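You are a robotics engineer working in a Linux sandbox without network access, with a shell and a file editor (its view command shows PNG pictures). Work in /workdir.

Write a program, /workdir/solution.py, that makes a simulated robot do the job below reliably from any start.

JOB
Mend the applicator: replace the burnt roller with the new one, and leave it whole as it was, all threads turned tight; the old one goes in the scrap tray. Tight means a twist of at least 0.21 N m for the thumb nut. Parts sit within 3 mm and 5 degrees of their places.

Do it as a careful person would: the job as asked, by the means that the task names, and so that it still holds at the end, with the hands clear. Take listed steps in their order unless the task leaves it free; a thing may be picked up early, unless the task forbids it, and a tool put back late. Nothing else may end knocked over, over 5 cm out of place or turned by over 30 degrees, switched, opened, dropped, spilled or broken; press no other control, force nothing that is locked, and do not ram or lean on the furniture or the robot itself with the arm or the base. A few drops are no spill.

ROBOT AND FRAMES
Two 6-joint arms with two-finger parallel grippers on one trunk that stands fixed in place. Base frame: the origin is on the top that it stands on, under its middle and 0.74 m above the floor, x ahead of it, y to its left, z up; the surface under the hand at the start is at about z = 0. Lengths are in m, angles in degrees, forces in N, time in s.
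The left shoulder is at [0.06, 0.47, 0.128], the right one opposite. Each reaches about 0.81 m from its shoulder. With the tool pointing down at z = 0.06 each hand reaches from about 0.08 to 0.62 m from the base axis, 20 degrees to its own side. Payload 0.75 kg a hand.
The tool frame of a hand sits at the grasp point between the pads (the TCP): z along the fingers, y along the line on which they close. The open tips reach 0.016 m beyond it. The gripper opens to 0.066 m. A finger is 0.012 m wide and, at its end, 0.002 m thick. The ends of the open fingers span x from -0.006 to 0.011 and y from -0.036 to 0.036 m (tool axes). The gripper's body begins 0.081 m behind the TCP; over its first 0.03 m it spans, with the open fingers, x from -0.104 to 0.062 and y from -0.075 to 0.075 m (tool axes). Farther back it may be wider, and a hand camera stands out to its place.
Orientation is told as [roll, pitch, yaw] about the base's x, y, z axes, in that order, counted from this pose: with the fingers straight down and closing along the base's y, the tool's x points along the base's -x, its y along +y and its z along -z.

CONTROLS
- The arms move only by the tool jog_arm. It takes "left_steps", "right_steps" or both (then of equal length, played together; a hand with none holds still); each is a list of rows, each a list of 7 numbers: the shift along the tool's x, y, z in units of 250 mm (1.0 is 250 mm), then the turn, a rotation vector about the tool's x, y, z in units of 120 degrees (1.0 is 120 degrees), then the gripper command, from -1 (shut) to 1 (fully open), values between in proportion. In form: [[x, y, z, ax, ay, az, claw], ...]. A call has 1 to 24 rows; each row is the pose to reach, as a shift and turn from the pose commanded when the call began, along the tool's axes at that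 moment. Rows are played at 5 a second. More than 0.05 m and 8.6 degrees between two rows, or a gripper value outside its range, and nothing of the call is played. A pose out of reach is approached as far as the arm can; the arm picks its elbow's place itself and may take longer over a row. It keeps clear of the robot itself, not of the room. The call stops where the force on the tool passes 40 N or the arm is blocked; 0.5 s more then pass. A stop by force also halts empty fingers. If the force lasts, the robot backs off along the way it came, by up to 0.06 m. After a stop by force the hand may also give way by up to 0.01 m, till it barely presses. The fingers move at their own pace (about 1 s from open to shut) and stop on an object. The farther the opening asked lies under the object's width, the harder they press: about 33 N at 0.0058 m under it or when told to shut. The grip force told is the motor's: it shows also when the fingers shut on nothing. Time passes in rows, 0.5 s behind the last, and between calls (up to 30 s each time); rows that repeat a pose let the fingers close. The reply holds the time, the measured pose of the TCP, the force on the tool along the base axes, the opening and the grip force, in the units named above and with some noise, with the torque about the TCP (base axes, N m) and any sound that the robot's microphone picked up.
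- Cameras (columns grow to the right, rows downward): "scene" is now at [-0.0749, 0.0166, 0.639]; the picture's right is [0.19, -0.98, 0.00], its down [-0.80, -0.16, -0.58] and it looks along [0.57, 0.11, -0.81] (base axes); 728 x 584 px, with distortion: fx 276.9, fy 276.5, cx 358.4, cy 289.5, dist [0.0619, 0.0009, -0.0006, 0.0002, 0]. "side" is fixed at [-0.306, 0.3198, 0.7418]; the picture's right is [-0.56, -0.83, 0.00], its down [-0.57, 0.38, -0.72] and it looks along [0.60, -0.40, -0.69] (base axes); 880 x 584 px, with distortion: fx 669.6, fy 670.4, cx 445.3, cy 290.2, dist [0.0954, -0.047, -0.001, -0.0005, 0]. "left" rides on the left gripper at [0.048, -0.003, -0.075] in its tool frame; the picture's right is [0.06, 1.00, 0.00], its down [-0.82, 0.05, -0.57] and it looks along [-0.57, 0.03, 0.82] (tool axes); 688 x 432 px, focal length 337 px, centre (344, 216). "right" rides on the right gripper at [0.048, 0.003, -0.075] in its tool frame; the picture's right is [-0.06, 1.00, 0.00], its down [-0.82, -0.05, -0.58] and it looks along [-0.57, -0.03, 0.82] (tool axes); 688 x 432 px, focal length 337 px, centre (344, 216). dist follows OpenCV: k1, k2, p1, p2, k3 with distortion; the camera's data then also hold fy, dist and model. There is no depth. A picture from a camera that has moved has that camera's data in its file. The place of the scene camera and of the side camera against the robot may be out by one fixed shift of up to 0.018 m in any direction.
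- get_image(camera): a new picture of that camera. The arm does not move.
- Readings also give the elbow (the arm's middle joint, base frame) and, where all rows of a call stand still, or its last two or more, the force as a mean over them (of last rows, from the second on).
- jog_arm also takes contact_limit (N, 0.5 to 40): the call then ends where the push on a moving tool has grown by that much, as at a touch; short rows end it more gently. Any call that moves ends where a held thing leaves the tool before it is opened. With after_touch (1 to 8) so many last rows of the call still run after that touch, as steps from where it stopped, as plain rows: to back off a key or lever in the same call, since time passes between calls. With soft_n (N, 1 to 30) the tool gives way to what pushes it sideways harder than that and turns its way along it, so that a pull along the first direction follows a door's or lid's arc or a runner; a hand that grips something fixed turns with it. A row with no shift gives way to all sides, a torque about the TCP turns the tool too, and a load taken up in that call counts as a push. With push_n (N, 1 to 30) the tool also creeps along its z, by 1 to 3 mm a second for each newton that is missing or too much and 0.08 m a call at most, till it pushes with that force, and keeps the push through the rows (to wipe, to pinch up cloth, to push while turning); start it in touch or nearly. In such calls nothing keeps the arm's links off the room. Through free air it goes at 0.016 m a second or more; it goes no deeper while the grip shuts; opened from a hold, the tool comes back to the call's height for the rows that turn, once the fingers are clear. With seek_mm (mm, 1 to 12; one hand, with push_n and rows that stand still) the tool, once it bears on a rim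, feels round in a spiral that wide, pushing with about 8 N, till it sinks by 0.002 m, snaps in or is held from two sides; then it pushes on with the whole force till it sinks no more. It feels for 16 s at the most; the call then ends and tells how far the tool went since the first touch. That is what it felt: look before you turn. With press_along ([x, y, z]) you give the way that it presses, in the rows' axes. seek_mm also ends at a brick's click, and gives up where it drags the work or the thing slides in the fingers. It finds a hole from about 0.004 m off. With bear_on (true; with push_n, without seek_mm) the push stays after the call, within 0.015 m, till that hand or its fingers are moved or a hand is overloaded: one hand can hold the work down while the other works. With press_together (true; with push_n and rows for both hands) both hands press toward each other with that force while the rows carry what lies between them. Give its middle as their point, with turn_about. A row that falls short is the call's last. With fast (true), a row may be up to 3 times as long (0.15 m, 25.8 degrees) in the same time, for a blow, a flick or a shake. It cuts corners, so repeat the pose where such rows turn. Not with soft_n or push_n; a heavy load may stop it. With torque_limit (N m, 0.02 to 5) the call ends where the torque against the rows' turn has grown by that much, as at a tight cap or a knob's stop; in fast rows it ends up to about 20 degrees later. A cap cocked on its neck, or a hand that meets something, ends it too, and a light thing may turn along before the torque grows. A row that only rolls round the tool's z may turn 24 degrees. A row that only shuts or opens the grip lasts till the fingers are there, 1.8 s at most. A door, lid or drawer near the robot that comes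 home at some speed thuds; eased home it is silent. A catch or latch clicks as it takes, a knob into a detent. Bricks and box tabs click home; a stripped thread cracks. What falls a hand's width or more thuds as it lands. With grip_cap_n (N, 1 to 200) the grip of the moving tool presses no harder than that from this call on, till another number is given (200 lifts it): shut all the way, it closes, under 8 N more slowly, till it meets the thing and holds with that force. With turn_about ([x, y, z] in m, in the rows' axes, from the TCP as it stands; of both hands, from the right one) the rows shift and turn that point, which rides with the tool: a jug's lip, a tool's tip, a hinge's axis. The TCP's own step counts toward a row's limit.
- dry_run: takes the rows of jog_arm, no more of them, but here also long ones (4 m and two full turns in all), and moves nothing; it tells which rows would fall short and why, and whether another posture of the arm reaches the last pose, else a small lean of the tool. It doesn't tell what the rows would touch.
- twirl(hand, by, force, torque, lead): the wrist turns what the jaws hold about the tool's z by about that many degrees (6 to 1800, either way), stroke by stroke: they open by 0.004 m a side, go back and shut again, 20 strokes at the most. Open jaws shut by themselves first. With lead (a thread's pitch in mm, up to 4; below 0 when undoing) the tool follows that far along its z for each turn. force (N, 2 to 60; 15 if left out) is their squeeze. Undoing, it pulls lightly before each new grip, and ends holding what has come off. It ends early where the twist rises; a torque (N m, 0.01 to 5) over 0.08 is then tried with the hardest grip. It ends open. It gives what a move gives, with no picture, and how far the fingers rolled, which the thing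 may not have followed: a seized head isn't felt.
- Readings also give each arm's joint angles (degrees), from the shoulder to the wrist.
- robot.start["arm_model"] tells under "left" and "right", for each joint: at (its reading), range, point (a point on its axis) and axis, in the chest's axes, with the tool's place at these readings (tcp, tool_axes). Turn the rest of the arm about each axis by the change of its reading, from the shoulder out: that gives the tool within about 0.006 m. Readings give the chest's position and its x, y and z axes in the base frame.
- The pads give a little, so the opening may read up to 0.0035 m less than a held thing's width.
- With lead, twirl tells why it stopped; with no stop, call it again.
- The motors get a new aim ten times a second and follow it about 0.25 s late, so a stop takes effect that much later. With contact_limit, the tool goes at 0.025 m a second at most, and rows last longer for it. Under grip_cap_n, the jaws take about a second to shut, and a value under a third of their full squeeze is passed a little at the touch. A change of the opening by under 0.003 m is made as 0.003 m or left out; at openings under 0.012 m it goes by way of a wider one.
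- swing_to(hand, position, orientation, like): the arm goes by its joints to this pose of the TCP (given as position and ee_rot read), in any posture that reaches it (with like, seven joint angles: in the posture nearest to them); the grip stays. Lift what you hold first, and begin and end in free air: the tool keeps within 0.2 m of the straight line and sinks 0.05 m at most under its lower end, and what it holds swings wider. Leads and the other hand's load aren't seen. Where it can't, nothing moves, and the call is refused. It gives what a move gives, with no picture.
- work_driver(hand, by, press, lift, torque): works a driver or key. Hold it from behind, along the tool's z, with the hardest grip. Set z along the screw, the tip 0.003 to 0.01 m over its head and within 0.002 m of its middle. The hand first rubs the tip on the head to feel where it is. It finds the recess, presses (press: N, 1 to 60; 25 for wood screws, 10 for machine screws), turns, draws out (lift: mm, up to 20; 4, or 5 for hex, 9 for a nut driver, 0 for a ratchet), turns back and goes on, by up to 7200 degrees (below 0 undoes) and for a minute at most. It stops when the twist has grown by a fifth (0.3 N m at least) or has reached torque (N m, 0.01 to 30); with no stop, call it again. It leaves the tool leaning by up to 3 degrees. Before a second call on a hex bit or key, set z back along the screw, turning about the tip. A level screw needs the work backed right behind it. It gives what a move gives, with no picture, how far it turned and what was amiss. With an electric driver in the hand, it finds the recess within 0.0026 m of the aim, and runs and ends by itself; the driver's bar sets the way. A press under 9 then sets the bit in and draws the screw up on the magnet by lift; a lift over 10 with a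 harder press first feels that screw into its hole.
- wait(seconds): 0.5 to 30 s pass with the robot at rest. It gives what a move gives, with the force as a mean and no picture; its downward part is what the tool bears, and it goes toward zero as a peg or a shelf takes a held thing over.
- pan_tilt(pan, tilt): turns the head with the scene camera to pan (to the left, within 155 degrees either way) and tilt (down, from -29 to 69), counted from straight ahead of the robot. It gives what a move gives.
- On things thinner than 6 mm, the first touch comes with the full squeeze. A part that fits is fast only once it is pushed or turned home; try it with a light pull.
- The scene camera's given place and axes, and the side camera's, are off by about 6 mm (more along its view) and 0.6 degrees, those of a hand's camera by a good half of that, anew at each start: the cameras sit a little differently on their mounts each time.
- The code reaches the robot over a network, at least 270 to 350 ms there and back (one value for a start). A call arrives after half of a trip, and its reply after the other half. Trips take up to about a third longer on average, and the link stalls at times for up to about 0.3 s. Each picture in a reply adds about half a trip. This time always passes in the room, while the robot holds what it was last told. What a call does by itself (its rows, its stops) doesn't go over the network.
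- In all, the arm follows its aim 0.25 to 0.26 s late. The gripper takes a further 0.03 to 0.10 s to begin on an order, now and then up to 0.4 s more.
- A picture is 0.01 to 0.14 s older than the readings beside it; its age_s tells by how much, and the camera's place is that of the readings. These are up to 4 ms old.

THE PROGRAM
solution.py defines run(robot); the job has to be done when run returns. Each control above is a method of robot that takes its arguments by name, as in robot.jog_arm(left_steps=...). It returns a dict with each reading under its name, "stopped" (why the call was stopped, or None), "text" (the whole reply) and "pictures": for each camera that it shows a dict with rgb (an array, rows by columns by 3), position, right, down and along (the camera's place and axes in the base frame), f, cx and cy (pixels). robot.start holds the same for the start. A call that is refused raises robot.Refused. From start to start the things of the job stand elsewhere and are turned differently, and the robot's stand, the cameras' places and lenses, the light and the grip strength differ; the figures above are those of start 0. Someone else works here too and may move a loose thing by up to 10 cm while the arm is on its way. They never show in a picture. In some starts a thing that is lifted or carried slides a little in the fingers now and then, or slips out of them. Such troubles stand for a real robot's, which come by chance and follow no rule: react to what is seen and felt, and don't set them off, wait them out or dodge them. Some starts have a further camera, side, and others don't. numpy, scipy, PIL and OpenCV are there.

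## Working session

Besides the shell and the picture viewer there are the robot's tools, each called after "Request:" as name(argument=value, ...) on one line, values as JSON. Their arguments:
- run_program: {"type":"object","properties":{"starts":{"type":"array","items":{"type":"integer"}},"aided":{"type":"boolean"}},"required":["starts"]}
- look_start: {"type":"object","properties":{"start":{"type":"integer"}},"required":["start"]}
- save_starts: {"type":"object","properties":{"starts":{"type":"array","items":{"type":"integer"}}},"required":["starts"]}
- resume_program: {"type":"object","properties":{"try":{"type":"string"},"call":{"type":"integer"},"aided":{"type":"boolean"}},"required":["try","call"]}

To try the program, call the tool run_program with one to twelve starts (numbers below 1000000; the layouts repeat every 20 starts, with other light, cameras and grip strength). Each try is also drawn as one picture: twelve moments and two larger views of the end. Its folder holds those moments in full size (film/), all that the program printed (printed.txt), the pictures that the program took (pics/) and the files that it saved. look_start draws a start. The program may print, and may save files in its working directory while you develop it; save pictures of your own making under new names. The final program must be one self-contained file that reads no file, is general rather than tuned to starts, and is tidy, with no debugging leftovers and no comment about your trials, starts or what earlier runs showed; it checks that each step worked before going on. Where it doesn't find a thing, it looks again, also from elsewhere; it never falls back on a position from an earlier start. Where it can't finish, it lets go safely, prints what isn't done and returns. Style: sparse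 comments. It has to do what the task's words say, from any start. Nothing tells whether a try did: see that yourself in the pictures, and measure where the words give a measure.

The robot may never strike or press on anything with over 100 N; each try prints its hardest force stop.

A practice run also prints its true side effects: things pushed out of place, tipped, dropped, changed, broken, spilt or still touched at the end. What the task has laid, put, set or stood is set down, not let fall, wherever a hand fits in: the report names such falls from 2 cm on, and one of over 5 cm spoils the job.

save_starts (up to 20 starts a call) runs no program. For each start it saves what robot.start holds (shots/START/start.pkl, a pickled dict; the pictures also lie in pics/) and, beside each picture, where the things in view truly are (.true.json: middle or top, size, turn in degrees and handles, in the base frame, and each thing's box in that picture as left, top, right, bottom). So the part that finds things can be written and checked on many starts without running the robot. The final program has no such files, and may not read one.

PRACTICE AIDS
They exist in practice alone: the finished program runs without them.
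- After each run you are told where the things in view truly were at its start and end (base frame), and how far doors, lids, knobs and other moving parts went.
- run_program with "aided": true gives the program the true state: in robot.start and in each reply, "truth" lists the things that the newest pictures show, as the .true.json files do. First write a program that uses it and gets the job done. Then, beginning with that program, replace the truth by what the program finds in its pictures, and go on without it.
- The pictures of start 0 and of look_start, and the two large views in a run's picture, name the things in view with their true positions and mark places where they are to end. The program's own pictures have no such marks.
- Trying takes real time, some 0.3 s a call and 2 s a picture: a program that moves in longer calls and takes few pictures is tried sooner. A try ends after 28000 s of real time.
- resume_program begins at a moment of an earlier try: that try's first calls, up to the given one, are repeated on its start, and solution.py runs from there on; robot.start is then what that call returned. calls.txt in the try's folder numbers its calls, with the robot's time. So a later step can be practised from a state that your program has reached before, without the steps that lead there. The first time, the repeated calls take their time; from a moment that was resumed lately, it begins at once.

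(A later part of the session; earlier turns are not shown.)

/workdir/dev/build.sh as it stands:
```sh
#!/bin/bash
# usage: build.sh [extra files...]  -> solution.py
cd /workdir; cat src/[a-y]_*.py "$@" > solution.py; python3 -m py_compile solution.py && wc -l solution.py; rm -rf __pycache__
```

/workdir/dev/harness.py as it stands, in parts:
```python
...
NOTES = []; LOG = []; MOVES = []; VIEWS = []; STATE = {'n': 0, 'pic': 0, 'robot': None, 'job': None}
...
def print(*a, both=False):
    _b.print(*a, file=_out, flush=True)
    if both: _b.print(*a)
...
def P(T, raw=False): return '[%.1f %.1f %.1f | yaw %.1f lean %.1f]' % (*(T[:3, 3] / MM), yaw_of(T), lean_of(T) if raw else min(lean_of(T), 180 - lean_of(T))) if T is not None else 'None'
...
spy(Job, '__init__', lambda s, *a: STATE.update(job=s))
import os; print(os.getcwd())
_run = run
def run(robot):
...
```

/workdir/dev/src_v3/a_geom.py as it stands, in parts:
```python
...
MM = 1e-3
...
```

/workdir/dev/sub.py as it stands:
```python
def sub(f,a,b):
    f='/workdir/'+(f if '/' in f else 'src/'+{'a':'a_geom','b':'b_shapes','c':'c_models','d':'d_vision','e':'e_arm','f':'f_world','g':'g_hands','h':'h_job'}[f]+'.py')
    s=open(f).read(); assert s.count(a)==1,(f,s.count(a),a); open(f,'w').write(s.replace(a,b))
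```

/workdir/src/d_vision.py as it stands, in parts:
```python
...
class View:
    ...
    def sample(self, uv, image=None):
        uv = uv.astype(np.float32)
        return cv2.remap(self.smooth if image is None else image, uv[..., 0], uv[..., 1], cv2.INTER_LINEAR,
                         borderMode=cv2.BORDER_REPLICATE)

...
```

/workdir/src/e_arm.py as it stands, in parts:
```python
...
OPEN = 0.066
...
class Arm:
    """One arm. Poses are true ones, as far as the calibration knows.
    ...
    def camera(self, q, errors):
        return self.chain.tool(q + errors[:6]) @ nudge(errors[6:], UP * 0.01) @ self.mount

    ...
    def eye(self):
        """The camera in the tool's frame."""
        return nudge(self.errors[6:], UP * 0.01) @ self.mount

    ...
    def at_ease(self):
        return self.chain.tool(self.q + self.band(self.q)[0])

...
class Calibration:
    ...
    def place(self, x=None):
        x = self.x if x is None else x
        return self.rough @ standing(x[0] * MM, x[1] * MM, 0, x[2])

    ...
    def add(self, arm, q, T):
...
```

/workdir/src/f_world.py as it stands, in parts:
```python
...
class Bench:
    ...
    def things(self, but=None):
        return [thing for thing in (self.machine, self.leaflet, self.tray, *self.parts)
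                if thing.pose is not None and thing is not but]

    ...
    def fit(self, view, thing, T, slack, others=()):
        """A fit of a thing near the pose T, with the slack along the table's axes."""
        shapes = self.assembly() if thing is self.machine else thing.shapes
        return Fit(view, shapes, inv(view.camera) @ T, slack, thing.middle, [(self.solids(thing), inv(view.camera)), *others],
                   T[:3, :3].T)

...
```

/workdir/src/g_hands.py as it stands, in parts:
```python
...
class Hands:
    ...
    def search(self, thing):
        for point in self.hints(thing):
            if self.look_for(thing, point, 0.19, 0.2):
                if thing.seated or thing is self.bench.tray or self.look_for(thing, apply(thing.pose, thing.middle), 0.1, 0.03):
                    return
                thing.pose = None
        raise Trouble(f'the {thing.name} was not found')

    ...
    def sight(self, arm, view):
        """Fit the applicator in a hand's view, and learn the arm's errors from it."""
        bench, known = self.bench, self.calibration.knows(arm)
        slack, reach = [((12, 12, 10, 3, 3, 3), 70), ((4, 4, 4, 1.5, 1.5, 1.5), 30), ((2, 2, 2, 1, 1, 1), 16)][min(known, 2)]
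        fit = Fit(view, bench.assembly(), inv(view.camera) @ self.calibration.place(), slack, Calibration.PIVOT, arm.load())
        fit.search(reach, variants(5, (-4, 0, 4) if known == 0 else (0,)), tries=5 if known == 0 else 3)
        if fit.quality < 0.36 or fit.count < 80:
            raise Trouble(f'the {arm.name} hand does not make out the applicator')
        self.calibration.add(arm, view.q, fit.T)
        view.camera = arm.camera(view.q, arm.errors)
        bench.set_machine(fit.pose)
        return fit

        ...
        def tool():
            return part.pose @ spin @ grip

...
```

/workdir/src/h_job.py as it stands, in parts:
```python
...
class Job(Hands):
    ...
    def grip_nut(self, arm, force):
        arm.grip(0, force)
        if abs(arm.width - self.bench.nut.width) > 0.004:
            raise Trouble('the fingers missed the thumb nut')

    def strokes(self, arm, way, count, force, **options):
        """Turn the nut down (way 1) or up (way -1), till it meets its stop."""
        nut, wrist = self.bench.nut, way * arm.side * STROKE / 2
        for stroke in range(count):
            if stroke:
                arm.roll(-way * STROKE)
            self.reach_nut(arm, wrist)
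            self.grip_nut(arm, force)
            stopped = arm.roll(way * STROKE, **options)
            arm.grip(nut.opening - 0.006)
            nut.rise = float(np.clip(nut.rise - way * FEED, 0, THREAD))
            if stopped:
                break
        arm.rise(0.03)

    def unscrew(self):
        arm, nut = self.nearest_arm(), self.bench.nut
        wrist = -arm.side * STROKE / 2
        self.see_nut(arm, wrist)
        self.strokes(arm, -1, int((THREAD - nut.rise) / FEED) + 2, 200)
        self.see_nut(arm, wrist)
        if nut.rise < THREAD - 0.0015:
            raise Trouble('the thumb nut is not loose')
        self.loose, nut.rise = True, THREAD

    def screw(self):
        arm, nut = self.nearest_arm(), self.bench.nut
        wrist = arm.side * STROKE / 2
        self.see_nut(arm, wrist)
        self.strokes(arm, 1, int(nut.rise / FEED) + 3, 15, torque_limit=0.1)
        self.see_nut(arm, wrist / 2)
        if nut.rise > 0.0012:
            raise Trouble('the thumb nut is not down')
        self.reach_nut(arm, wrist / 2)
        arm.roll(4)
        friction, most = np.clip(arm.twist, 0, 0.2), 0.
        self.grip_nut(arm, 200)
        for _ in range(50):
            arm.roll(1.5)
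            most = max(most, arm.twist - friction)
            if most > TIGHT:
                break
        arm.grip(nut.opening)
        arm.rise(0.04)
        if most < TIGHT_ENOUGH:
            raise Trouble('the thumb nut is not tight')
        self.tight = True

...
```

View /workdir/dev/m.png

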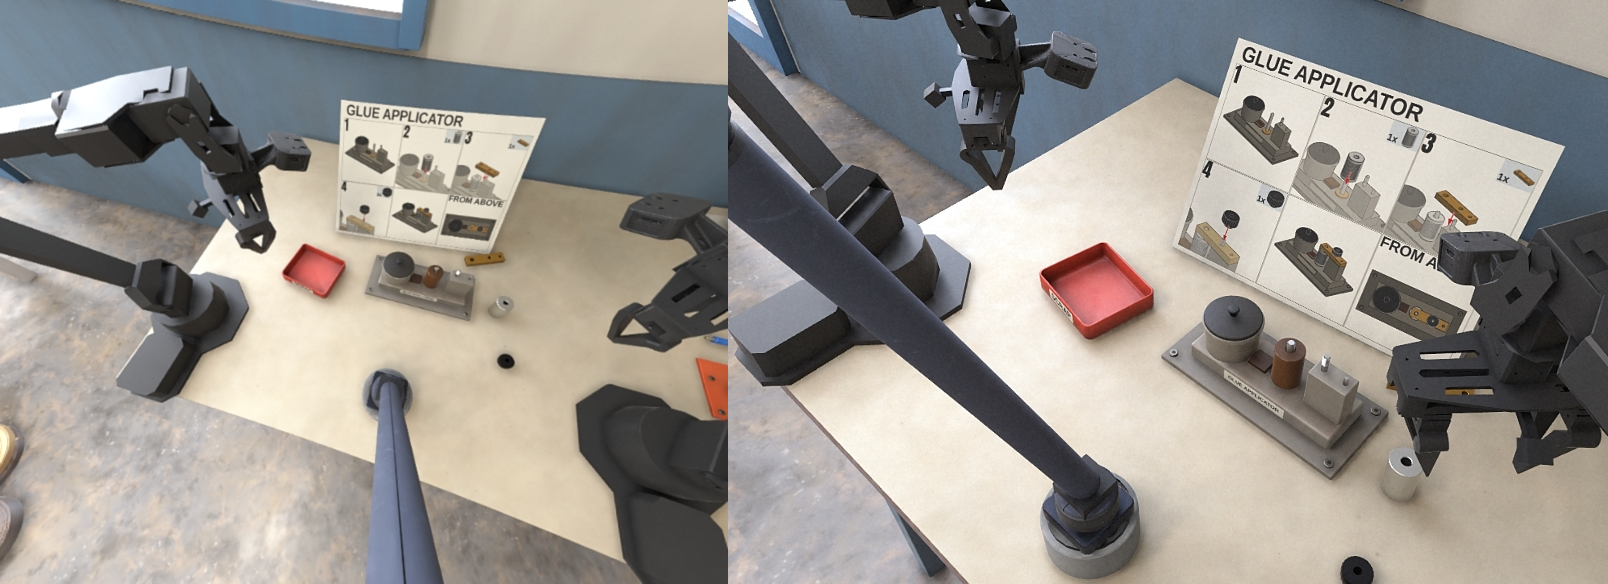

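```bash
cd /workdir && head -12 runs/020_start26/detail.txt | cut -c1-200; cat runs/020_start26/pics/140_scene.json; ls runs/020_start26/pics | tail -12; cat dev/t_scene.py; cat dev/dbg.py
```

```text
/workdir/runs/020_start26
== #0 t=0 survey 
   #2 left to [150.0 280.0 260.0 | yaw 135.0 lean 0.0] miss [-0.2 -0.3 -0.7 -0.1  0.1  0.1] F [3.8, -9.4, 7.7] w 66.0
   #4 right to [150.0 -280.0 260.0 | yaw -135.0 lean 0.0] miss [ 0.7  0.1  0.8  0.3 -0.3 -0.2] F [3.8, 7.0, 7.2] w 66.0
  #5 find applicator q 0.55 n 342 x [-0.5 -0.2 -1.2 -0.1  0.1 -0.5] [267.3 -58.5 -1.2 | yaw -0.5 lean 0.1] [267. -58.  -1.] true 
  #5 find leaflet q 0.84 n 118 x [ 1.5 10.7 -0.5 -0.  -0.4 -0.9] [365.7 17.6 -0.5 | yaw -90.9 lean 0.4] [366.  18.  -1.] true [0.473, 0.037] z [0.0, 0.265] yaw -91.0 tilt 0
  #5 find scrap tray q 0.68 n 60 x [ 4.2  6.  -1.2 -0.1  0.   4.6] [229.6 230.4 -1.2 | yaw 76.6 lean 0.1] [230. 230.  -1.] true [0.241, 0.249] z [0.0, 0.03] yaw -101.0 tilt 0
  #5 find new roller q 0.64 n 53 x [ 0.3 -0.8 -0.1 -0.   0.   0. ] [249.8 -225.3 -0.1 | yaw 0.0 lean 0.0] [ 250. -225.   26.] true [0.264, -0.206] z [0.0, 0.052] yaw -175.0 tilt 0
== #5 t=9 unscrew 
   #6 right to [257.8 -96.1 210.0 | yaw -117.9 lean 0.0] miss [-0.8  0.5 -0.5  0.1  0.2 -0. ] F [-6.9, -14.1, -5.4] w 66.0
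  #7 sight right q 0.61 n 732 x [12.2 19.2 -0.4 -0.1 -0.1 -0.6] [274.6 -43.8 0.0 | yaw -0.6 lean 0.1] [-0.  -0.   0.  -0.1  0.  -0. ]
   #8 right to [281.9 -82.4 180.0 | yaw -67.8 lean 0.0] miss [ 0.1 -0.8 -0.4 -0.  -0.  -0.2] F [-8.9, -14.6, -5.1] w 66.0
{"position": [-0.0892, 0.0206, 0.6267], "right": [0.2788, -0.9603, 0.0], "down": [-0.8567, -0.2487, -0.452], "along": [0.434, 0.126, -0.892], "f": 276.0, "cx": 358.4, "cy": 289.5, "fy": 275.7, "dist": [0.0619, 0.0009, -0.0006, 0.0002, 0], "model": "radial", "age_s": 0.111}119_right.json
119_right.png
123_right.json
123_right.png
129_right.json
129_right.png
137_right.json
137_right.png
140_scene.json
140_scene.png
141_side.json
141_side.png
from lib import *
import time
cam=sys.argv[1]
for s in range(0,20):
    st=pickle.load(open(f'../shots/{s}/start.pkl','rb'))
    if cam not in st['pictures']: continue
    v=View(st['pictures'][cam]); tr=true_things(s,cam); line='%2d '%s; B=Bench()
    for name,thing,spots,d in (('burnt roller',B.machine,table_spots(.1),.06),('applicator leaflet',B.leaflet,table_spots(.15,(.3,.7)),.09),('scrap tray',B.tray,table_spots(.1),.06),('new roller',B.new,table_spots(.06),.036)):
        t=time.time(); f=B.find(v,thing,spots,d); t=time.time()-t
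        if f is None: line+=' | %.1fs NONE'%t; continue
        thing.pose=f.pose
        if thing is B.machine: B.set_machine(f.pose)
        c=apply(f.pose,(0,.0965,0)) if thing is B.leaflet else f.pose[:3,3]
        line+=' | %.1fs q%.2f n%3d e%4d'%(t,f.quality,f.count,norm(c[:2]-tr[name]['centre'][:2])*1e3) if name in tr else ' | ?'
    print(line)
import cv2,numpy as np
def draw(view,items,k=2,crop=None,gamma=0.7):
    i=np.clip((view.rgb[...,::-1]/255.)**gamma*270,0,255).astype(np.uint8)
    i=cv2.resize(i,None,fx=k,fy=k,interpolation=cv2.INTER_CUBIC)
    for uv,col in items:
        for j,(u,v) in enumerate(uv):
            c=col if isinstance(col,tuple) else (0,int(255*col[j]),int(255*(1-col[j])))
            cv2.circle(i,(int(((u+.5)*k-.5)*16),int(((v+.5)*k-.5)*16)),14,c,-1,cv2.LINE_AA,4)
    if crop: i=i[int(crop[1]*k):int(crop[3]*k),int(crop[0]*k):int(crop[2]*k)]
    return i
def crop(f,x0,y0,x1,y1,k,gamma=0.7,step=20):
    i=(cv2.imread(f) if isinstance(f,str) else f[...,::-1])[y0:y1,x0:x1]; i=np.clip((i/255.)**gamma*290,0,255).astype(np.uint8)
    i=cv2.resize(i,None,fx=k,fy=k,interpolation=cv2.INTER_CUBIC)
    for x in range((x0+step-1)//step*step,x1,step): cv2.line(i,(int((x-x0+.5)*k),0),(int((x-x0+.5)*k),8),(0,255,255)); cv2.putText(i,str(x),(int((x-x0)*k)-10,20),0,.35,(0,255,255))
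    for y in range((y0+step-1)//step*step,y1,step): cv2.line(i,(0,int((y-y0+.5)*k)),(8,int((y-y0+.5)*k)),(0,255,255)); cv2.putText(i,str(y),(10,int((y-y0)*k)+4),0,.35,(0,255,255))
    return i
```

View /workdir/runs/020_start26/pics/137_right.png

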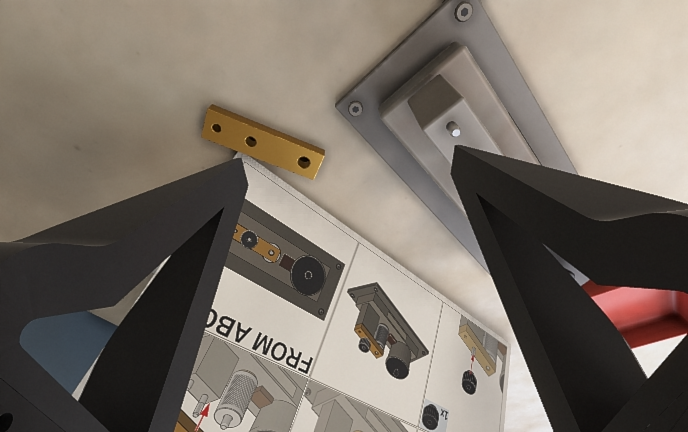

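```bash
cd /workdir/dev && python - <<'E'
from sub import sub
sub('g','''        self.calibration.add(arm, view.q, fit.T)
        view.camera = arm.camera(view.q, arm.errors)
''','''        before = self.calibration.place()
        self.calibration.add(arm, view.q, fit.T)
        shift = self.calibration.place() @ inv(before)
        for thing in bench.things():
            thing.pose = shift @ thing.pose
        self.overview.camera = shift @ self.overview.camera
        view.camera = arm.camera(view.q, arm.errors)
''')
sub('h','def strokes(self, arm, way, count, force, **options):','def strokes(self, arm, way, count, **options):')
sub('h','self.grip_nut(arm, force)\n            stopped','self.grip_nut(arm, 200 if way < 0 and nut.rise < 0.002 else 15)\n            stopped')
sub('h','FEED) + 2, 200)','FEED) + 2)')
sub('h','FEED) + 3, 15, torque_limit','FEED) + 3, torque_limit')
sub('dev/harness.py',"import os; print(os.getcwd())\n",'''import os, re as _re, random as _random
START = int(_re.search(r'start(\\d+)', os.getcwd()).group(1)) if 'start' in os.getcwd() else 0
DROPS = {}
if 1000 <= START < 100000:
    _r = _random.Random(START)
    _kinds = [('thumb nut', True), ('bridge', True), ('burnt roller', True), ('new roller', False), ('bridge', False), ('thumb nut', False)]
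    _top = {_kinds[0]: 26, _kinds[1]: 46, _kinds[2]: 84}
    for _k in _r.sample(_kinds, 2) if START < 10000 else [_kinds[START // 10000 - 1]]:
        DROPS[_k] = _top.get(_k, 60) + _r.choice([_r.uniform(-20, 0), _r.uniform(0, 40), _r.uniform(40, 160)])
    NOTES.append('drops %s' % {k: round(v) for k, v in DROPS.items()})
_take, _play = Job.take, Arm.play
def take(self, arm, part, *a, **k):
    arm.due = DROPS.pop((part.name, part.seated), None); arm.gone = 0
    return _take(self, arm, part, *a, **k)
def play(self, steps, claws=None, **o):
    if self.held and getattr(self, 'due', None) is not None and claws is None:
        here = self.tool[:3, 3] + self.command[:3, 3] - self.at_ease()[:3, 3]
        for k, step in enumerate(steps):
            p = (self.command @ step)[:3, 3]; self.gone += norm(p - here) / MM; here = p
            if self.gone > self.due:
                self.due = None; part = self.held; wide = 2 * (part.width + 0.007) / OPEN - 1
                steps = (steps + steps[-1:] * 3)[:k + 3]; self.held = None
                _play(self, steps, [self.claw] * (k + 1) + [wide] * 2); self.held = part
                NOTES.append('DROP #%d %s at %s' % (STATE['n'], part.name, P(self.tool))); print(NOTES[-1])
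                _play(self, [np.eye(4)] * 4, [-1.] * 4)
                return None
    return _play(self, steps, claws, **o)
Job.take, Arm.play = take, play
''')
E
grep -n "possible" -A8 ../src/f_world.py | head -14
```

```text
166:        def possible(T):
167-            middle = apply(T, [thing.middle]) + 0.004 * UP
168-            if distance(solids, middle)[0] < 0.006 or any(s.hides(middle + 0.01 * UP, view.camera[:3, 3])[0] for s in solids):
169-                return False
170-            if not fallen:
171-                return True
172-            points = apply(T, thing.points)
173-            return -0.005 < min(distance(solids, points).min(), points[:, 2].min()) < 0.005
174-
--
186:                for T in islice(filter(possible, sightings(view, shapes, lie, spots, yaws, spread)), 10)]
187-        if fits and thing is self.bridge:
188-            fits.append(refined(max(fits, key=merit).pose @ standing(0, 0, 0, 180)))
189-        fits = sorted((fit for fit in fits if thing.looks_like(fit, 0.2) and apart(fit)), key=merit, reverse=True)
```

```bash
cd /workdir/dev && python - <<'E'
from sub import sub
sub('f','return -0.005 < min(','return -0.012 < min(')
E
./build.sh dev/harness.py
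```

```text
1711 solution.py
```

Request:
run_program(starts=[1000,1001,1002,1003,1004,1005,1006,1007], aided=true)

```text
start 1000: the program ran to its end; ended at 440 s after 203 calls; force stops 0; side effects: none; picture: runs/021_start1000/film.png
truly, at the start (base frame, m): new roller middle [0.334, -0.236, 0.026], turned 151.0 degrees; bearing bridge middle [0.28, -0.075, 0.093], turned -90.0 degrees; thumb nut middle [0.28, -0.086, 0.109], turned -90.0 degrees; burnt roller middle [0.28, -0.04, 0.06], turned -90.0 degrees; scrap tray top [0.153, 0.215, 0.004], turned -104.0 degrees; applicator leaflet middle [0.5, 0.078, 0.133], turned -79.0 degrees; scrap tray middle [0.153, 0.215, 0.015], turned -104.0 degrees
truly, at the end (base frame, m): new roller middle [0.318, -0.281, 0.018], turned 161.0 degrees; bearing bridge middle [0.08, -0.143, 0.006], turned -121.0 degrees; thumb nut middle [0.173, -0.232, 0.01], turned 120.0 degrees; burnt roller middle [0.151, 0.21, 0.03], turned -74.0 degrees; scrap tray top [0.153, 0.214, 0.004], turned -104.0 degrees; scrap tray middle [0.153, 0.214, 0.015], turned -104.0 degrees; applicator leaflet middle [0.503, 0.079, 0.133], turned -78.0 degrees
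drops {('new roller', False): 63, ('thumb nut', True): 53}
DROP #83 thumb nut at [278.3 -91.1 152.1 | yaw -90.3 lean 0.5]
!! #84 Trouble in follow: the thumb nut slipped from the fingers
DROP #178 new roller at [331.0 -239.8 96.4 | yaw -148.9 lean 0.9]
!! #179 Trouble in follow: the new roller slipped from the fingers
!! #191 Trouble in spot: the new roller is not where it was
!! #199 Trouble in park: no hand can move the new roller
!! #200 Trouble in park: no hand can move the new roller
!! #201 Trouble in park: no hand can move the new roller
!! #202 Trouble in park: no hand can move the new roller
!! #202 Trouble in park: no hand can move the new roller
!! #202 Trouble in park: no hand can move the new roller
!! #202 Trouble in park: no hand can move the new roller
!! #202 Trouble in park: no hand can move the new roller
!! #202 Trouble in park: no hand can move the new roller
!! #202 Trouble in park: no hand can move the new roller
calls 203 pictures 33 cpu 45 time 439.9

start 1001: the program ran to its end; ended at 712 s after 359 calls; force stops 0; side effects: none; picture: runs/021_start1001/film.png
truly, at the start (base frame, m): new roller middle [0.19, -0.222, 0.026], turned 37.0 degrees; bearing bridge middle [0.28, -0.075, 0.093], turned -90.0 degrees; thumb nut middle [0.28, -0.086, 0.109], turned -90.0 degrees; burnt roller middle [0.28, -0.04, 0.06], turned -90.0 degrees; scrap tray top [0.198, 0.196, 0.004], turned -82.0 degrees; applicator leaflet middle [0.455, -0.173, 0.133], turned -93.0 degrees; scrap tray middle [0.198, 0.196, 0.015], turned -82.0 degrees
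truly, at the end (base frame, m): new roller middle [0.28, -0.04, 0.06], turned 49.0 degrees; bearing bridge middle [0.28, -0.075, 0.093], turned -90.0 degrees; thumb nut middle [0.28, -0.086, 0.109], turned 104.0 degrees; burnt roller middle [0.198, 0.193, 0.03], turned -51.0 degrees; scrap tray top [0.198, 0.196, 0.004], turned -82.0 degrees; scrap tray middle [0.198, 0.196, 0.015], turned -82.0 degrees; applicator leaflet middle [0.455, -0.173, 0.133], turned -93.0 degrees
drops {('thumb nut', True): 23, ('bridge', True): 61}
DROP #79 thumb nut at [284.7 -90.4 144.8 | yaw -91.7 lean 0.6]
!! #80 Trouble in follow: the thumb nut slipped from the fingers
DROP #132 bridge at [284.7 -68.0 149.0 | yaw -91.6 lean 0.4]
!! #133 Trouble in follow: the bridge slipped from the fingers
calls 359 pictures 46 cpu 27 time 711.0

start 1002: the program ran to its end; ended at 682 s after 353 calls; force stops 0; side effects: none; picture: runs/021_start1002/film.png
truly, at the start (base frame, m): new roller middle [0.325, -0.265, 0.026], turned 16.0 degrees; bearing bridge middle [0.28, -0.025, 0.093], turned -90.0 degrees; thumb nut middle [0.28, -0.036, 0.109], turned -90.0 degrees; burnt roller middle [0.28, 0.01, 0.06], turned -90.0 degrees; scrap tray top [0.159, 0.186, 0.004], turned -124.0 degrees; scrap tray middle [0.159, 0.186, 0.015], turned -124.0 degrees; applicator leaflet middle [0.567, 0.093, 0.133], turned -91.0 degrees
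truly, at the end (base frame, m): new roller middle [0.28, 0.01, 0.06], turned 60.0 degrees; bearing bridge middle [0.28, -0.025, 0.093], turned -90.0 degrees; thumb nut middle [0.28, -0.036, 0.109], turned 154.0 degrees; burnt roller middle [0.161, 0.181, 0.03], turned -47.0 degrees; scrap tray top [0.159, 0.186, 0.004], turned -124.0 degrees; scrap tray middle [0.159, 0.186, 0.015], turned -124.0 degrees
drops {('bridge', False): 69, ('thumb nut', False): 83}
DROP #200 bridge at [200.1 -306.1 77.1 | yaw -150.4 lean 0.4]
!! #201 Trouble in follow: the bridge slipped from the fingers
DROP #254 thumb nut at [201.2 -133.3 104.5 | yaw -101.1 lean 0.2]
!! #255 Trouble in follow: the thumb nut slipped from the fingers
calls 353 pictures 49 cpu 33 time 681.8

start 1003: the program ran to its end; ended at 2319 s after 1476 calls; force stops 0; side effects: none; picture: runs/021_start1003/film.png
truly, at the start (base frame, m): new roller middle [0.298, -0.224, 0.026], turned -58.0 degrees; bearing bridge middle [0.18, -0.075, 0.093], turned -90.0 degrees; thumb nut middle [0.18, -0.086, 0.109], turned -90.0 degrees; burnt roller middle [0.18, -0.04, 0.06], turned -90.0 degrees; scrap tray top [0.228, 0.222, 0.004], turned -122.0 degrees; applicator leaflet middle [0.472, -0.036, 0.133], turned -92.0 degrees; scrap tray middle [0.228, 0.222, 0.015], turned -122.0 degrees
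truly, at the end (base frame, m): new roller middle [0.298, -0.224, 0.026], turned -58.0 degrees; bearing bridge middle [0.196, -0.296, 0.006], turned -151.0 degrees; thumb nut middle [0.104, -0.236, 0.01], turned 164.0 degrees; burnt roller middle [0.08, 0.243, 0.026], turned -90.0 degrees; scrap tray top [0.227, 0.216, 0.004], turned -123.0 degrees; scrap tray middle [0.227, 0.216, 0.015], turned -123.0 degrees; applicator leaflet middle [0.472, -0.036, 0.133], turned -92.0 degrees
drops {('new roller', False): 89, ('bridge', False): 108}
calls 1476 pictures 324 cpu 113 time 2318.9

start 1004: the program ran to its end; ended at 485 s after 224 calls; force stops 0; side effects: none; picture: runs/021_start1004/film.png
truly, at the start (base frame, m): new roller middle [0.384, -0.148, 0.026], turned 155.0 degrees; bearing bridge middle [0.28, -0.025, 0.093], turned -90.0 degrees; thumb nut middle [0.28, -0.036, 0.109], turned -90.0 degrees; burnt roller middle [0.28, 0.01, 0.06], turned -90.0 degrees; scrap tray top [0.167, 0.286, 0.004], turned -117.0 degrees; applicator leaflet middle [0.593, -0.004, 0.133], turned -97.0 degrees; scrap tray middle [0.167, 0.286, 0.015], turned -117.0 degrees
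truly, at the end (base frame, m): 
drops {('new roller', False): 183, ('thumb nut', True): 19}
DROP #87 thumb nut at [272.6 -33.5 145.3 | yaw -89.3 lean 0.2]
!! #88 Trouble in follow: the thumb nut slipped from the fingers
DROP #197 new roller at [356.8 -100.1 172.7 | yaw -127.2 lean 9.4]
!! #198 Trouble in follow: the new roller slipped from the fingers
!! #212 Trouble in travel: the right hand has no free way
!! #214 Trouble in travel: the right hand has no free way
!! #215 Trouble in travel: the right hand has no free way
!! #216 Trouble in travel: the right hand has no free way
!! #217 Trouble in travel: the right hand has no free way
!! #218 Trouble in travel: the right hand has no free way
!! #219 Trouble in travel: the right hand has no free way
!! #220 Trouble in travel: the right hand has no free way
!! #221 Trouble in travel: the right hand has no free way
!! #222 Trouble in travel: the right hand has no free way
!! #223 Trouble in travel: the right hand has no free way
calls 224 pictures 33 cpu 40 time 485.0

start 1005: the program ran to its end; ended at 373 s after 176 calls; force stops 0; side effects: none; picture: runs/021_start1005/film.png
truly, at the start (base frame, m): new roller middle [0.223, -0.028, 0.026], turned 75.0 degrees; bearing bridge middle [0.33, 0.025, 0.093], turned -90.0 degrees; thumb nut middle [0.33, 0.014, 0.109], turned -90.0 degrees; burnt roller middle [0.33, 0.06, 0.06], turned -90.0 degrees; scrap tray top [0.327, 0.338, 0.004], turned -75.0 degrees; scrap tray middle [0.327, 0.338, 0.015], turned -75.0 degrees; applicator leaflet middle [0.623, 0.088, 0.133], turned -82.0 degrees
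truly, at the end (base frame, m): new roller middle [0.194, 0.012, 0.018], turned 45.0 degrees; bearing bridge middle [0.109, 0.115, 0.006], turned -89.0 degrees; thumb nut middle [0.169, 0.205, 0.01], turned 178.0 degrees; burnt roller middle [0.33, 0.339, 0.03], turned 7.0 degrees; scrap tray top [0.327, 0.338, 0.004], turned -75.0 degrees; scrap tray middle [0.327, 0.338, 0.015], turned -75.0 degrees
drops {('new roller', False): 95, ('thumb nut', False): 159}
DROP #145 new roller at [260.3 3.4 120.5 | yaw 104.9 lean 9.3]
!! #146 Trouble in follow: the new roller slipped from the fingers
!! #164 Trouble in take: the fingers missed the new roller
!! #172 Trouble in park: no hand can move the new roller
!! #173 Trouble in park: no hand can move the new roller
!! #174 Trouble in park: no hand can move the new roller
!! #175 Trouble in park: no hand can move the new roller
!! #175 Trouble in park: no hand can move the new roller
!! #175 Trouble in park: no hand can move the new roller
!! #175 Trouble in park: no hand can move the new roller
!! #175 Trouble in park: no hand can move the new roller
!! #175 Trouble in park: no hand can move the new roller
!! #175 Trouble in park: no hand can move the new roller
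!! #175 Trouble in park: no hand can move the new roller
calls 176 pictures 28 cpu 36 time 372.9

start 1006: the program ran to its end; ended at 558 s after 186 calls; force stops 0; side effects: glue nut on the floor; picture: runs/021_start1006/film.png
truly, at the start (base frame, m): new roller middle [0.264, -0.206, 0.026], turned -175.0 degrees; bearing bridge middle [0.28, -0.075, 0.093], turned -90.0 degrees; thumb nut middle [0.28, -0.086, 0.109], turned -90.0 degrees; burnt roller middle [0.28, -0.04, 0.06], turned -90.0 degrees; scrap tray top [0.241, 0.249, 0.004], turned -101.0 degrees; applicator leaflet middle [0.473, 0.037, 0.133], turned -91.0 degrees; scrap tray middle [0.241, 0.249, 0.015], turned -101.0 degrees
truly, at the end (base frame, m): new roller middle [0.264, -0.206, 0.026], turned -175.0 degrees; bearing bridge middle [0.28, -0.075, 0.093], turned -90.0 degrees; thumb nut middle [0.642, 1.536, -0.724], turned 105.0 degrees; burnt roller middle [0.28, -0.04, 0.06], turned -90.0 degrees; scrap tray top [0.241, 0.249, 0.004], turned -101.0 degrees; scrap tray middle [0.241, 0.249, 0.015], turned -101.0 degrees; applicator leaflet middle [0.473, 0.037, 0.133], turned -91.0 degrees
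drops {('burnt roller', True): 84, ('thumb nut', True): 57}
DROP #79 thumb nut at [236.4 -119.2 139.2 | yaw -97.8 lean 0.5]
!! #80 Trouble in follow: the thumb nut slipped from the fingers
!! #166 Trouble in search: the thumb nut was not found
!! #183 Trouble in park: no hand can move the thumb nut
!! #184 Trouble in park: no hand can move the thumb nut
!! #185 Trouble in park: no hand can move the thumb nut
!! #185 Trouble in park: no hand can move the thumb nut
!! #185 Trouble in park: no hand can move the thumb nut
!! #185 Trouble in park: no hand can move the thumb nut
!! #185 Trouble in park: no hand can move the thumb nut
!! #185 Trouble in park: no hand can move the thumb nut
!! #185 Trouble in park: no hand can move the thumb nut
!! #185 Trouble in park: no hand can move the thumb nut
!! #185 Trouble in park: no hand can move the thumb nut
calls 186 pictures 40 cpu 165 time 557.5

start 1007: the program ran to its end; ended at 749 s after 374 calls; force stops 0; side effects: none; picture: runs/021_start1007/film.png
truly, at the start (base frame, m): new roller middle [0.112, -0.057, 0.026], turned 33.0 degrees; bearing bridge middle [0.23, -0.025, 0.093], turned -90.0 degrees; thumb nut middle [0.23, -0.036, 0.109], turned -90.0 degrees; burnt roller middle [0.23, 0.01, 0.06], turned -90.0 degrees; scrap tray top [0.171, 0.282, 0.004], turned -105.0 degrees; applicator leaflet middle [0.448, -0.089, 0.133], turned -80.0 degrees; scrap tray middle [0.171, 0.282, 0.015], turned -105.0 degrees
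truly, at the end (base frame, m): new roller middle [0.23, 0.01, 0.06], turned 19.0 degrees; bearing bridge middle [0.23, -0.025, 0.093], turned -90.0 degrees; thumb nut middle [0.23, -0.036, 0.109], turned -65.0 degrees; burnt roller middle [0.173, 0.28, 0.03], turned -43.0 degrees; scrap tray top [0.171, 0.282, 0.004], turned -105.0 degrees; scrap tray middle [0.171, 0.282, 0.015], turned -105.0 degrees; applicator leaflet middle [0.448, -0.089, 0.133], turned -80.0 degrees
drops {('thumb nut', True): 9, ('bridge', False): 176}
DROP #77 thumb nut at [226.8 -33.1 143.1 | yaw -88.3 lean 0.5]
!! #78 Trouble in follow: the thumb nut slipped from the fingers
DROP #237 bridge at [284.5 -191.8 119.9 | yaw -105.8 lean 0.1]
!! #238 Trouble in follow: the bridge slipped from the fingers
calls 374 pictures 49 cpu 32 time 748.5
```

```bash
cd /workdir && sed -n '/== .* scrap/,$p' runs/021_start1003/detail.txt | cut -c1-220 | head -75
```

```text
== #111 t=236 scrap 
== #111 t=236 fetch burnt roller
  plan burnt roller ('left', 'tilt 10', '[188.4 -44.8 71.8 | yaw 105.4 lean 9.7]', '[236.7 216.8 41.3 | yaw 131.8 lean 10.0]')
== #111 t=236 take left burnt roller
   #112 right to [149.8 -280.1 260.0 | yaw -135.0 lean 0.0] miss [ 2.8  0.5  1.1 -0.2  0.1 -0.2] F [2.2, 1.2, -8.0] w 45.5
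   #113 left to [174.0 -4.6 210.0 | yaw 103.5 lean 0.0] miss [-1.3 -0.6  0.8  0.1  0.   0.3] F [-4.0, 21.2, -9.8] w 66.0
  #114 sight left q 0.64 n 602 x [-11.   -3.    2.8  -0.7  -0.4  -0.9] [185.5 -41.9 -0.0 | yaw 0.6 lean 0.0] [ 0. -0. -0. -0. -0.  0.]
   #115 left to [163.2 -33.4 180.0 | yaw 153.3 lean 0.0] miss [-0.6 -0.7 -0.2 -0.  -0.1 -0.4] F [-3.9, 18.2, -4.9] w 66.0
  #116 sight left q 0.58 n 689 x [-0.1  0.7 -0.7  0.2  0.3  0.1] [185.5 -41.0 -0.2 | yaw 0.6 lean 0.1] [-0.1  0.2 -0.2  0.1  0.1  0. ]
   #117 left to [193.0 -25.5 165.0 | yaw 53.3 lean 0.0] miss [-1.5 -0.1  1.  -0.2 -0.1  0. ] F [3.7, -21.5, 4.7] w 66.0
  #118 sight left q 0.64 n 640 x [-0.   0.6 -0.2 -0.1 -0.6 -0. ] [184.5 -40.2 -0.1 | yaw 0.8 lean 0.2] [ 0.3  0.2 -0.1 -0.  -0.2 -0. ]
   #120 left to [182.0 -33.4 120.4 | yaw 105.7 lean 10.1] miss [-0.4  0.2  1.   0.1 -0.1 -0.1] F [5.8, -20.2, 2.8] w 56.1
  #121 sight left q 0.62 n 634 x [-0.2  0.6 -0.1 -0.2  0.1 -0.2] [185.2 -41.0 -0.0 | yaw 0.5 lean 0.1] [ 0.  -0.1 -0.  -0.1  0.  -0.1]
   #122 left to [185.7 -42.4 106.3 | yaw 105.5 lean 10.1] miss [-0.8  0.6 -1.1  0.1 -0.1  0.1] F [-5.5, 17.7, -1.9] w 56.1
   #123 left to [185.7 -42.4 83.3 | yaw 105.5 lean 10.1] miss [-0.4  0.1 -1.2 -0.1  0.   0.1] F [0.1, -4.2, 5.9] w 56.1
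   #124 left to [185.7 -42.4 71.3 | yaw 105.5 lean 10.1] miss [-0.3  0.4  0.4 -0.1  0.   0.1] F [-0.3, -4.7, 4.5] w 56.1
   #125 left grip w 34.5 F 32.9 at [185.5 -41.7 71.7 | yaw 105.6 lean 10.1]
   #126 left to [185.5 -41.7 155.7 | yaw 105.6 lean 10.1] miss [ 0.4  0.3 -6.7  0.8  0.2  0.1] F [0.1, 1.2, -12.3] w 34.5
  #127 hold burnt roller q 0.78 n 271 x [ 0.2  0.   0.  -0.  -0.5 -0. ]  in tool [ 7.3  0.  37.1] [-0.164  0.001 -0.987] true [0.18, -0.04] z [0.111, 0.164] yaw -90.0 tilt 0 is [185.6 -40.2 111.3 | yaw -74.4 lean 0.1]
   #128 left to [219.9 237.1 180.0 | yaw 124.5 lean 0.0] miss [-0.5 -0.4 -1.4  0.4  0.3 -0.2] F [5.7, -11.7, -0.2] w 34.5
  #129 hold burnt roller q 0.83 n 271 x [ 0.   0.  -0.   0.  -0.  -0.1]  in tool [ 7.3  0.  37.1] [-0.163  0.002 -0.987] true [0.216, 0.241] z [0.135, 0.194] yaw -71.0 tilt 10 is [215.1 243.0 141.6 | yaw -55.7 lean 9.9]
  #129 spot scrap tray q 0.83 n 103 x [ 0.8 -2.3 -2.4 -0.4 -1.2  1. ] [232.0 218.3 -4.7 | yaw 58.1 lean 1.3] [-1.23  0.83  0.02] true [0.228, 0.222] z [0.0, 0.03] yaw -122.0 tilt 0
== #129 t=276 set_down left
   #130 left to [232.7 217.4 106.7 | yaw 133.1 lean 9.4] miss [ 0.3  0.1  0.2  0.1  0.2 -0.1] F [0.6, -1.4, 3.2] w 34.5
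  #131 hold burnt roller q 0.79 n 271 x [-0. -0.  0.  0. -0. -0.]  in tool [ 7.2 -0.  37.1] [-0.163  0.003 -0.987] true [0.23, 0.219] z [0.067, 0.119] yaw -63.0 tilt 0 is [232.2 218.5 69.2 | yaw -47.1 lean 0.2]
  #131 floor (47, np.float64(0.9791666666666666))
   #132 left to [232.7 217.4 61.8 | yaw 133.1 lean 9.4] miss [-0.8  1.   0.7  0.   0.4  0.2] F [2.4, -0.6, 3.4] w 34.5
   #133 left to [232.7 217.4 49.8 | yaw 133.1 lean 9.4] miss [ 0.1 -0.6 -0.  -0.1  0.3  0.1] F [2.2, -1.0, 3.6] w 34.5
   #134 left to [232.7 217.4 47.8 | yaw 133.1 lean 9.4] miss [-0.2 -0.  -0.4  0.   0.4  0.2] F [2.4, -1.0, 2.6] w 34.5
   #135 left to [232.7 217.4 45.8 | yaw 133.1 lean 9.4] miss [-0.4  0.5 -0.7  0.   0.4  0.2] F [2.2, -0.9, 3.7] w 34.5
   #136 left to [232.7 217.4 43.8 | yaw 133.1 lean 9.4] miss [-0.3  0.3 -0.3 -0.1  0.3  0.2] F [1.0, -0.6, 4.6] w 34.5
   #137 left to [232.7 217.4 41.8 | yaw 133.1 lean 9.4] miss [ 0.2 -0.4  1.4 -0.1 -0.1  0.3] F [1.2, -1.5, 8.7] w 34.5
  #137 lower ends 1.4 above
== #137 t=288 let_go left
   #139 left to [233.6 217.1 93.4 | yaw 133.4 lean 9.6] miss [ 0.9 -0.2  1.4 -0.2 -0.3  0.3] F [0.4, 0.8, -9.6] w 55.7
  #140 spot burnt roller q 0.59 n 210 x [ 0.4 -0.7  2.  -0.2 -0.2 -0. ] [232.5 217.5 6.0 | yaw -47.0 lean 0.3] [-1.11  0.36  0.32] true [0.23, 0.218] z [0.004, 0.056] yaw -62.0 tilt 0
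== #140 t=292 park burnt roller
  plan burnt roller ('left', 'tilt 0', '[233.7 216.2 43.0 | yaw 133.0 lean 0.3]', '[80.5 238.1 37.0 | yaw 105.0 lean 0.0]')
== #140 t=292 take left burnt roller
   #142 left to [233.4 216.5 133.0 | yaw 133.0 lean 0.3] miss [ 0.2 -0.1 -0.5 -0.2 -0.3 -0.1] F [-6.4, 8.5, -4.1] w 65.6
  #143 spot burnt roller q 0.51 n 166 x [-0.2  0.1  0.1 -0.   0.1 -0. ] [232.2 217.6 6.1 | yaw -47.0 lean 0.2] [-1.07  0.35  0.3 ] true [0.23, 0.218] z [0.004, 0.056] yaw -62.0 tilt 0
   #144 left to [233.4 216.5 98.1 | yaw 133.0 lean 0.2] miss [ 1.2  0.2  1.5 -0.1 -0.3 -0.1] F [0.1, -2.7, 6.3] w 65.6
  #145 spot burnt roller q 0.53 n 196 x [ 0.4 -0.2  0.   0.  -0.   0. ] [232.6 217.5 6.2 | yaw -47.0 lean 0.3] [-1.11  0.35  0.3 ] true [0.23, 0.218] z [0.004, 0.056] yaw -62.0 tilt 0
   #147 left to [233.9 216.1 78.2 | yaw 133.0 lean 0.3] miss [ 0.8 -0.4  0.3 -0.2 -0.2 -0.2] F [2.7, -0.7, 6.3] w 55.7
   #148 left to [233.9 216.1 55.2 | yaw 133.0 lean 0.3] miss [-0.1 -0.7  1.2 -0.  -0.1  0.3] F [2.1, -2.2, 6.1] w 55.7
   #149 left to [233.9 216.1 43.2 | yaw 133.0 lean 0.3] miss [-0.3 -0.4  0.8 -0.1 -0.1  0.3] F [1.4, -2.4, 6.4] w 55.7
   #150 left grip w 34.5 F 32.5 at [233.5 215.7 43.9 | yaw 133.3 lean 0.4]
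   #151 left to [233.5 215.7 103.9 | yaw 133.3 lean 0.4] miss [-0.6  0.7 -4.2  0.4  0.1 -0. ] F [1.6, 1.0, -12.6] w 34.5
  #152 hold burnt roller q 0.77 n 261 x [ 0.1  0.1  1.   0.1 -0.1 -0. ]  in tool [ 2.2  0.1 38.7] [-0.001 -0.    -1.   ] true [0.229, 0.219] z [0.059, 0.112] yaw -62.0 tilt 0 is [231.4 218.1 61.0 | yaw -47.0 lean 0.1]
== #152 t=310 set_down left
   #153 left to [80.5 237.9 103.7 | yaw 105.3 lean 0.1] miss [ 0.3 -0.5 -1.4  0.5  0.1  0.3] F [2.7, -12.3, -4.2] w 34.5
  #154 hold burnt roller q 0.80 n 262 x [-0.   0.   0.1 -0.   0.   0. ]  in tool [ 2.1  0.1 38.8] [-0.001 -0.001 -1.   ] true [0.08, 0.243] z [0.061, 0.114] yaw -90.0 tilt 1 is [80.3 239.8 63.6 | yaw -74.7 lean 0.5]
  #154 floor (42, np.float64(0.9767441860465116))
   #155 left to [80.5 238.0 58.8 | yaw 105.3 lean 0.1] miss [ 0.1  0.6  0.   0.1  0.1 -0.2] F [1.3, -1.3, 3.8] w 34.5
   #156 left to [80.5 238.0 46.8 | yaw 105.3 lean 0.1] miss [-0.3 -0.   0.   0.1  0.1 -0.3] F [1.4, -2.1, 4.3] w 34.5
   #157 left to [80.5 238.0 44.8 | yaw 105.3 lean 0.1] miss [-0.1  0.3 -0.3 -0.2 -0.   0. ] F [0.9, -0.5, 2.7] w 34.5
   #158 left to [80.5 238.0 42.8 | yaw 105.3 lean 0.1] miss [-0.1 -0.2  0.1 -0.1  0.   0. ] F [-2.5, 10.9, -3.1] w 34.5
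   #159 left to [80.5 238.0 40.8 | yaw 105.3 lean 0.1] miss [-0.3 -0.2 -0.1 -0.   0.   0. ] F [-0.7, -1.7, 1.9] w 34.5
   #160 left to [80.5 238.0 38.8 | yaw 105.3 lean 0.1] miss [-0.3 -0.   1.5 -0.   0.   0. ] F [-0.5, 0.0, 13.5] w 34.5
  #160 lower ends 1.5 above
== #160 t=323 let_go left
   #162 left to [80.2 237.9 90.3 | yaw 105.3 lean 0.1] miss [-0.1 -0.6  0.4 -0.2 -0.2  0.4] F [1.6, 0.0, -9.3] w 55.7
  #163 spot burnt roller q 0.61 n 202 x [-0.6 -0.2  2.  -0.3  0.3 -0. ] [79.3 239.7 2.0 | yaw -75.0 lean 0.4] [-1.06  0.35  0.32] true [0.079, 0.244] z [0.0, 0.052] yaw -90.0 tilt 0
== #163 t=327 scrap 
== #163 t=327 fetch burnt roller
  plan burnt roller ('left', 'tilt 0', '[80.0 237.9 39.0 | yaw 105.0 lean 0.4]', '[233.4 216.9 41.0 | yaw 133.1 lean 0.0]')
== #163 t=327 take left burnt roller
   #165 left to [80.5 238.4 129.0 | yaw 105.0 lean 0.4] miss [ 0.4 -1.4  0.2 -0.  -0.2  0.1] F [-0.1, -0.5, -8.9] w 65.6
  #166 spot burnt roller q 0.61 n 166 x [ 0.1 -0.   0.2  0.1  0.  -0.1] [79.3 239.7 2.2 | yaw -75.1 lean 0.4] [-0.88  0.32  0.25] true [0.079, 0.244] z [0.0, 0.052] yaw -90.0 tilt 0
   #167 left to [80.4 238.1 94.2 | yaw 104.9 lean 0.4] miss [ 0.5 -1.   0.2 -0.2 -0.2  0.3] F [1.5, -1.0, 6.8] w 65.6
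  #168 spot burnt roller q 0.62 n 198 x [ 0.1 -0.  -0.1 -0.2  0.   0.1] [79.5 239.6 2.1 | yaw -75.0 lean 0.5] [-1.04  0.35  0.31] true [0.079, 0.244] z [0.0, 0.052] yaw -90.0 tilt 0
   #170 left to [80.2 237.9 74.1 | yaw 105.0 lean 0.5] miss [-0.3  1.   0.7 -0.4  0.2  0.1] F [0.1, -1.4, 6.0] w 55.7
   #171 left to [80.2 237.9 51.1 | yaw 105.0 lean 0.5] miss [ 0.1 -1.1  1.2  0.1  0.2  0.2] F [0.3, -2.0, 7.4] w 55.7
   #172 left to [80.2 237.9 39.1 | yaw 105.0 lean 0.5] miss [-0.4 -1.   0.9  0.1  0.2  0.2] F [0.3, -1.9, 6.9] w 55.7
   #173 left grip w 34.5 F 33.1 at [79.8 237.0 39.9 | yaw 105.2 lean 0.6]
```

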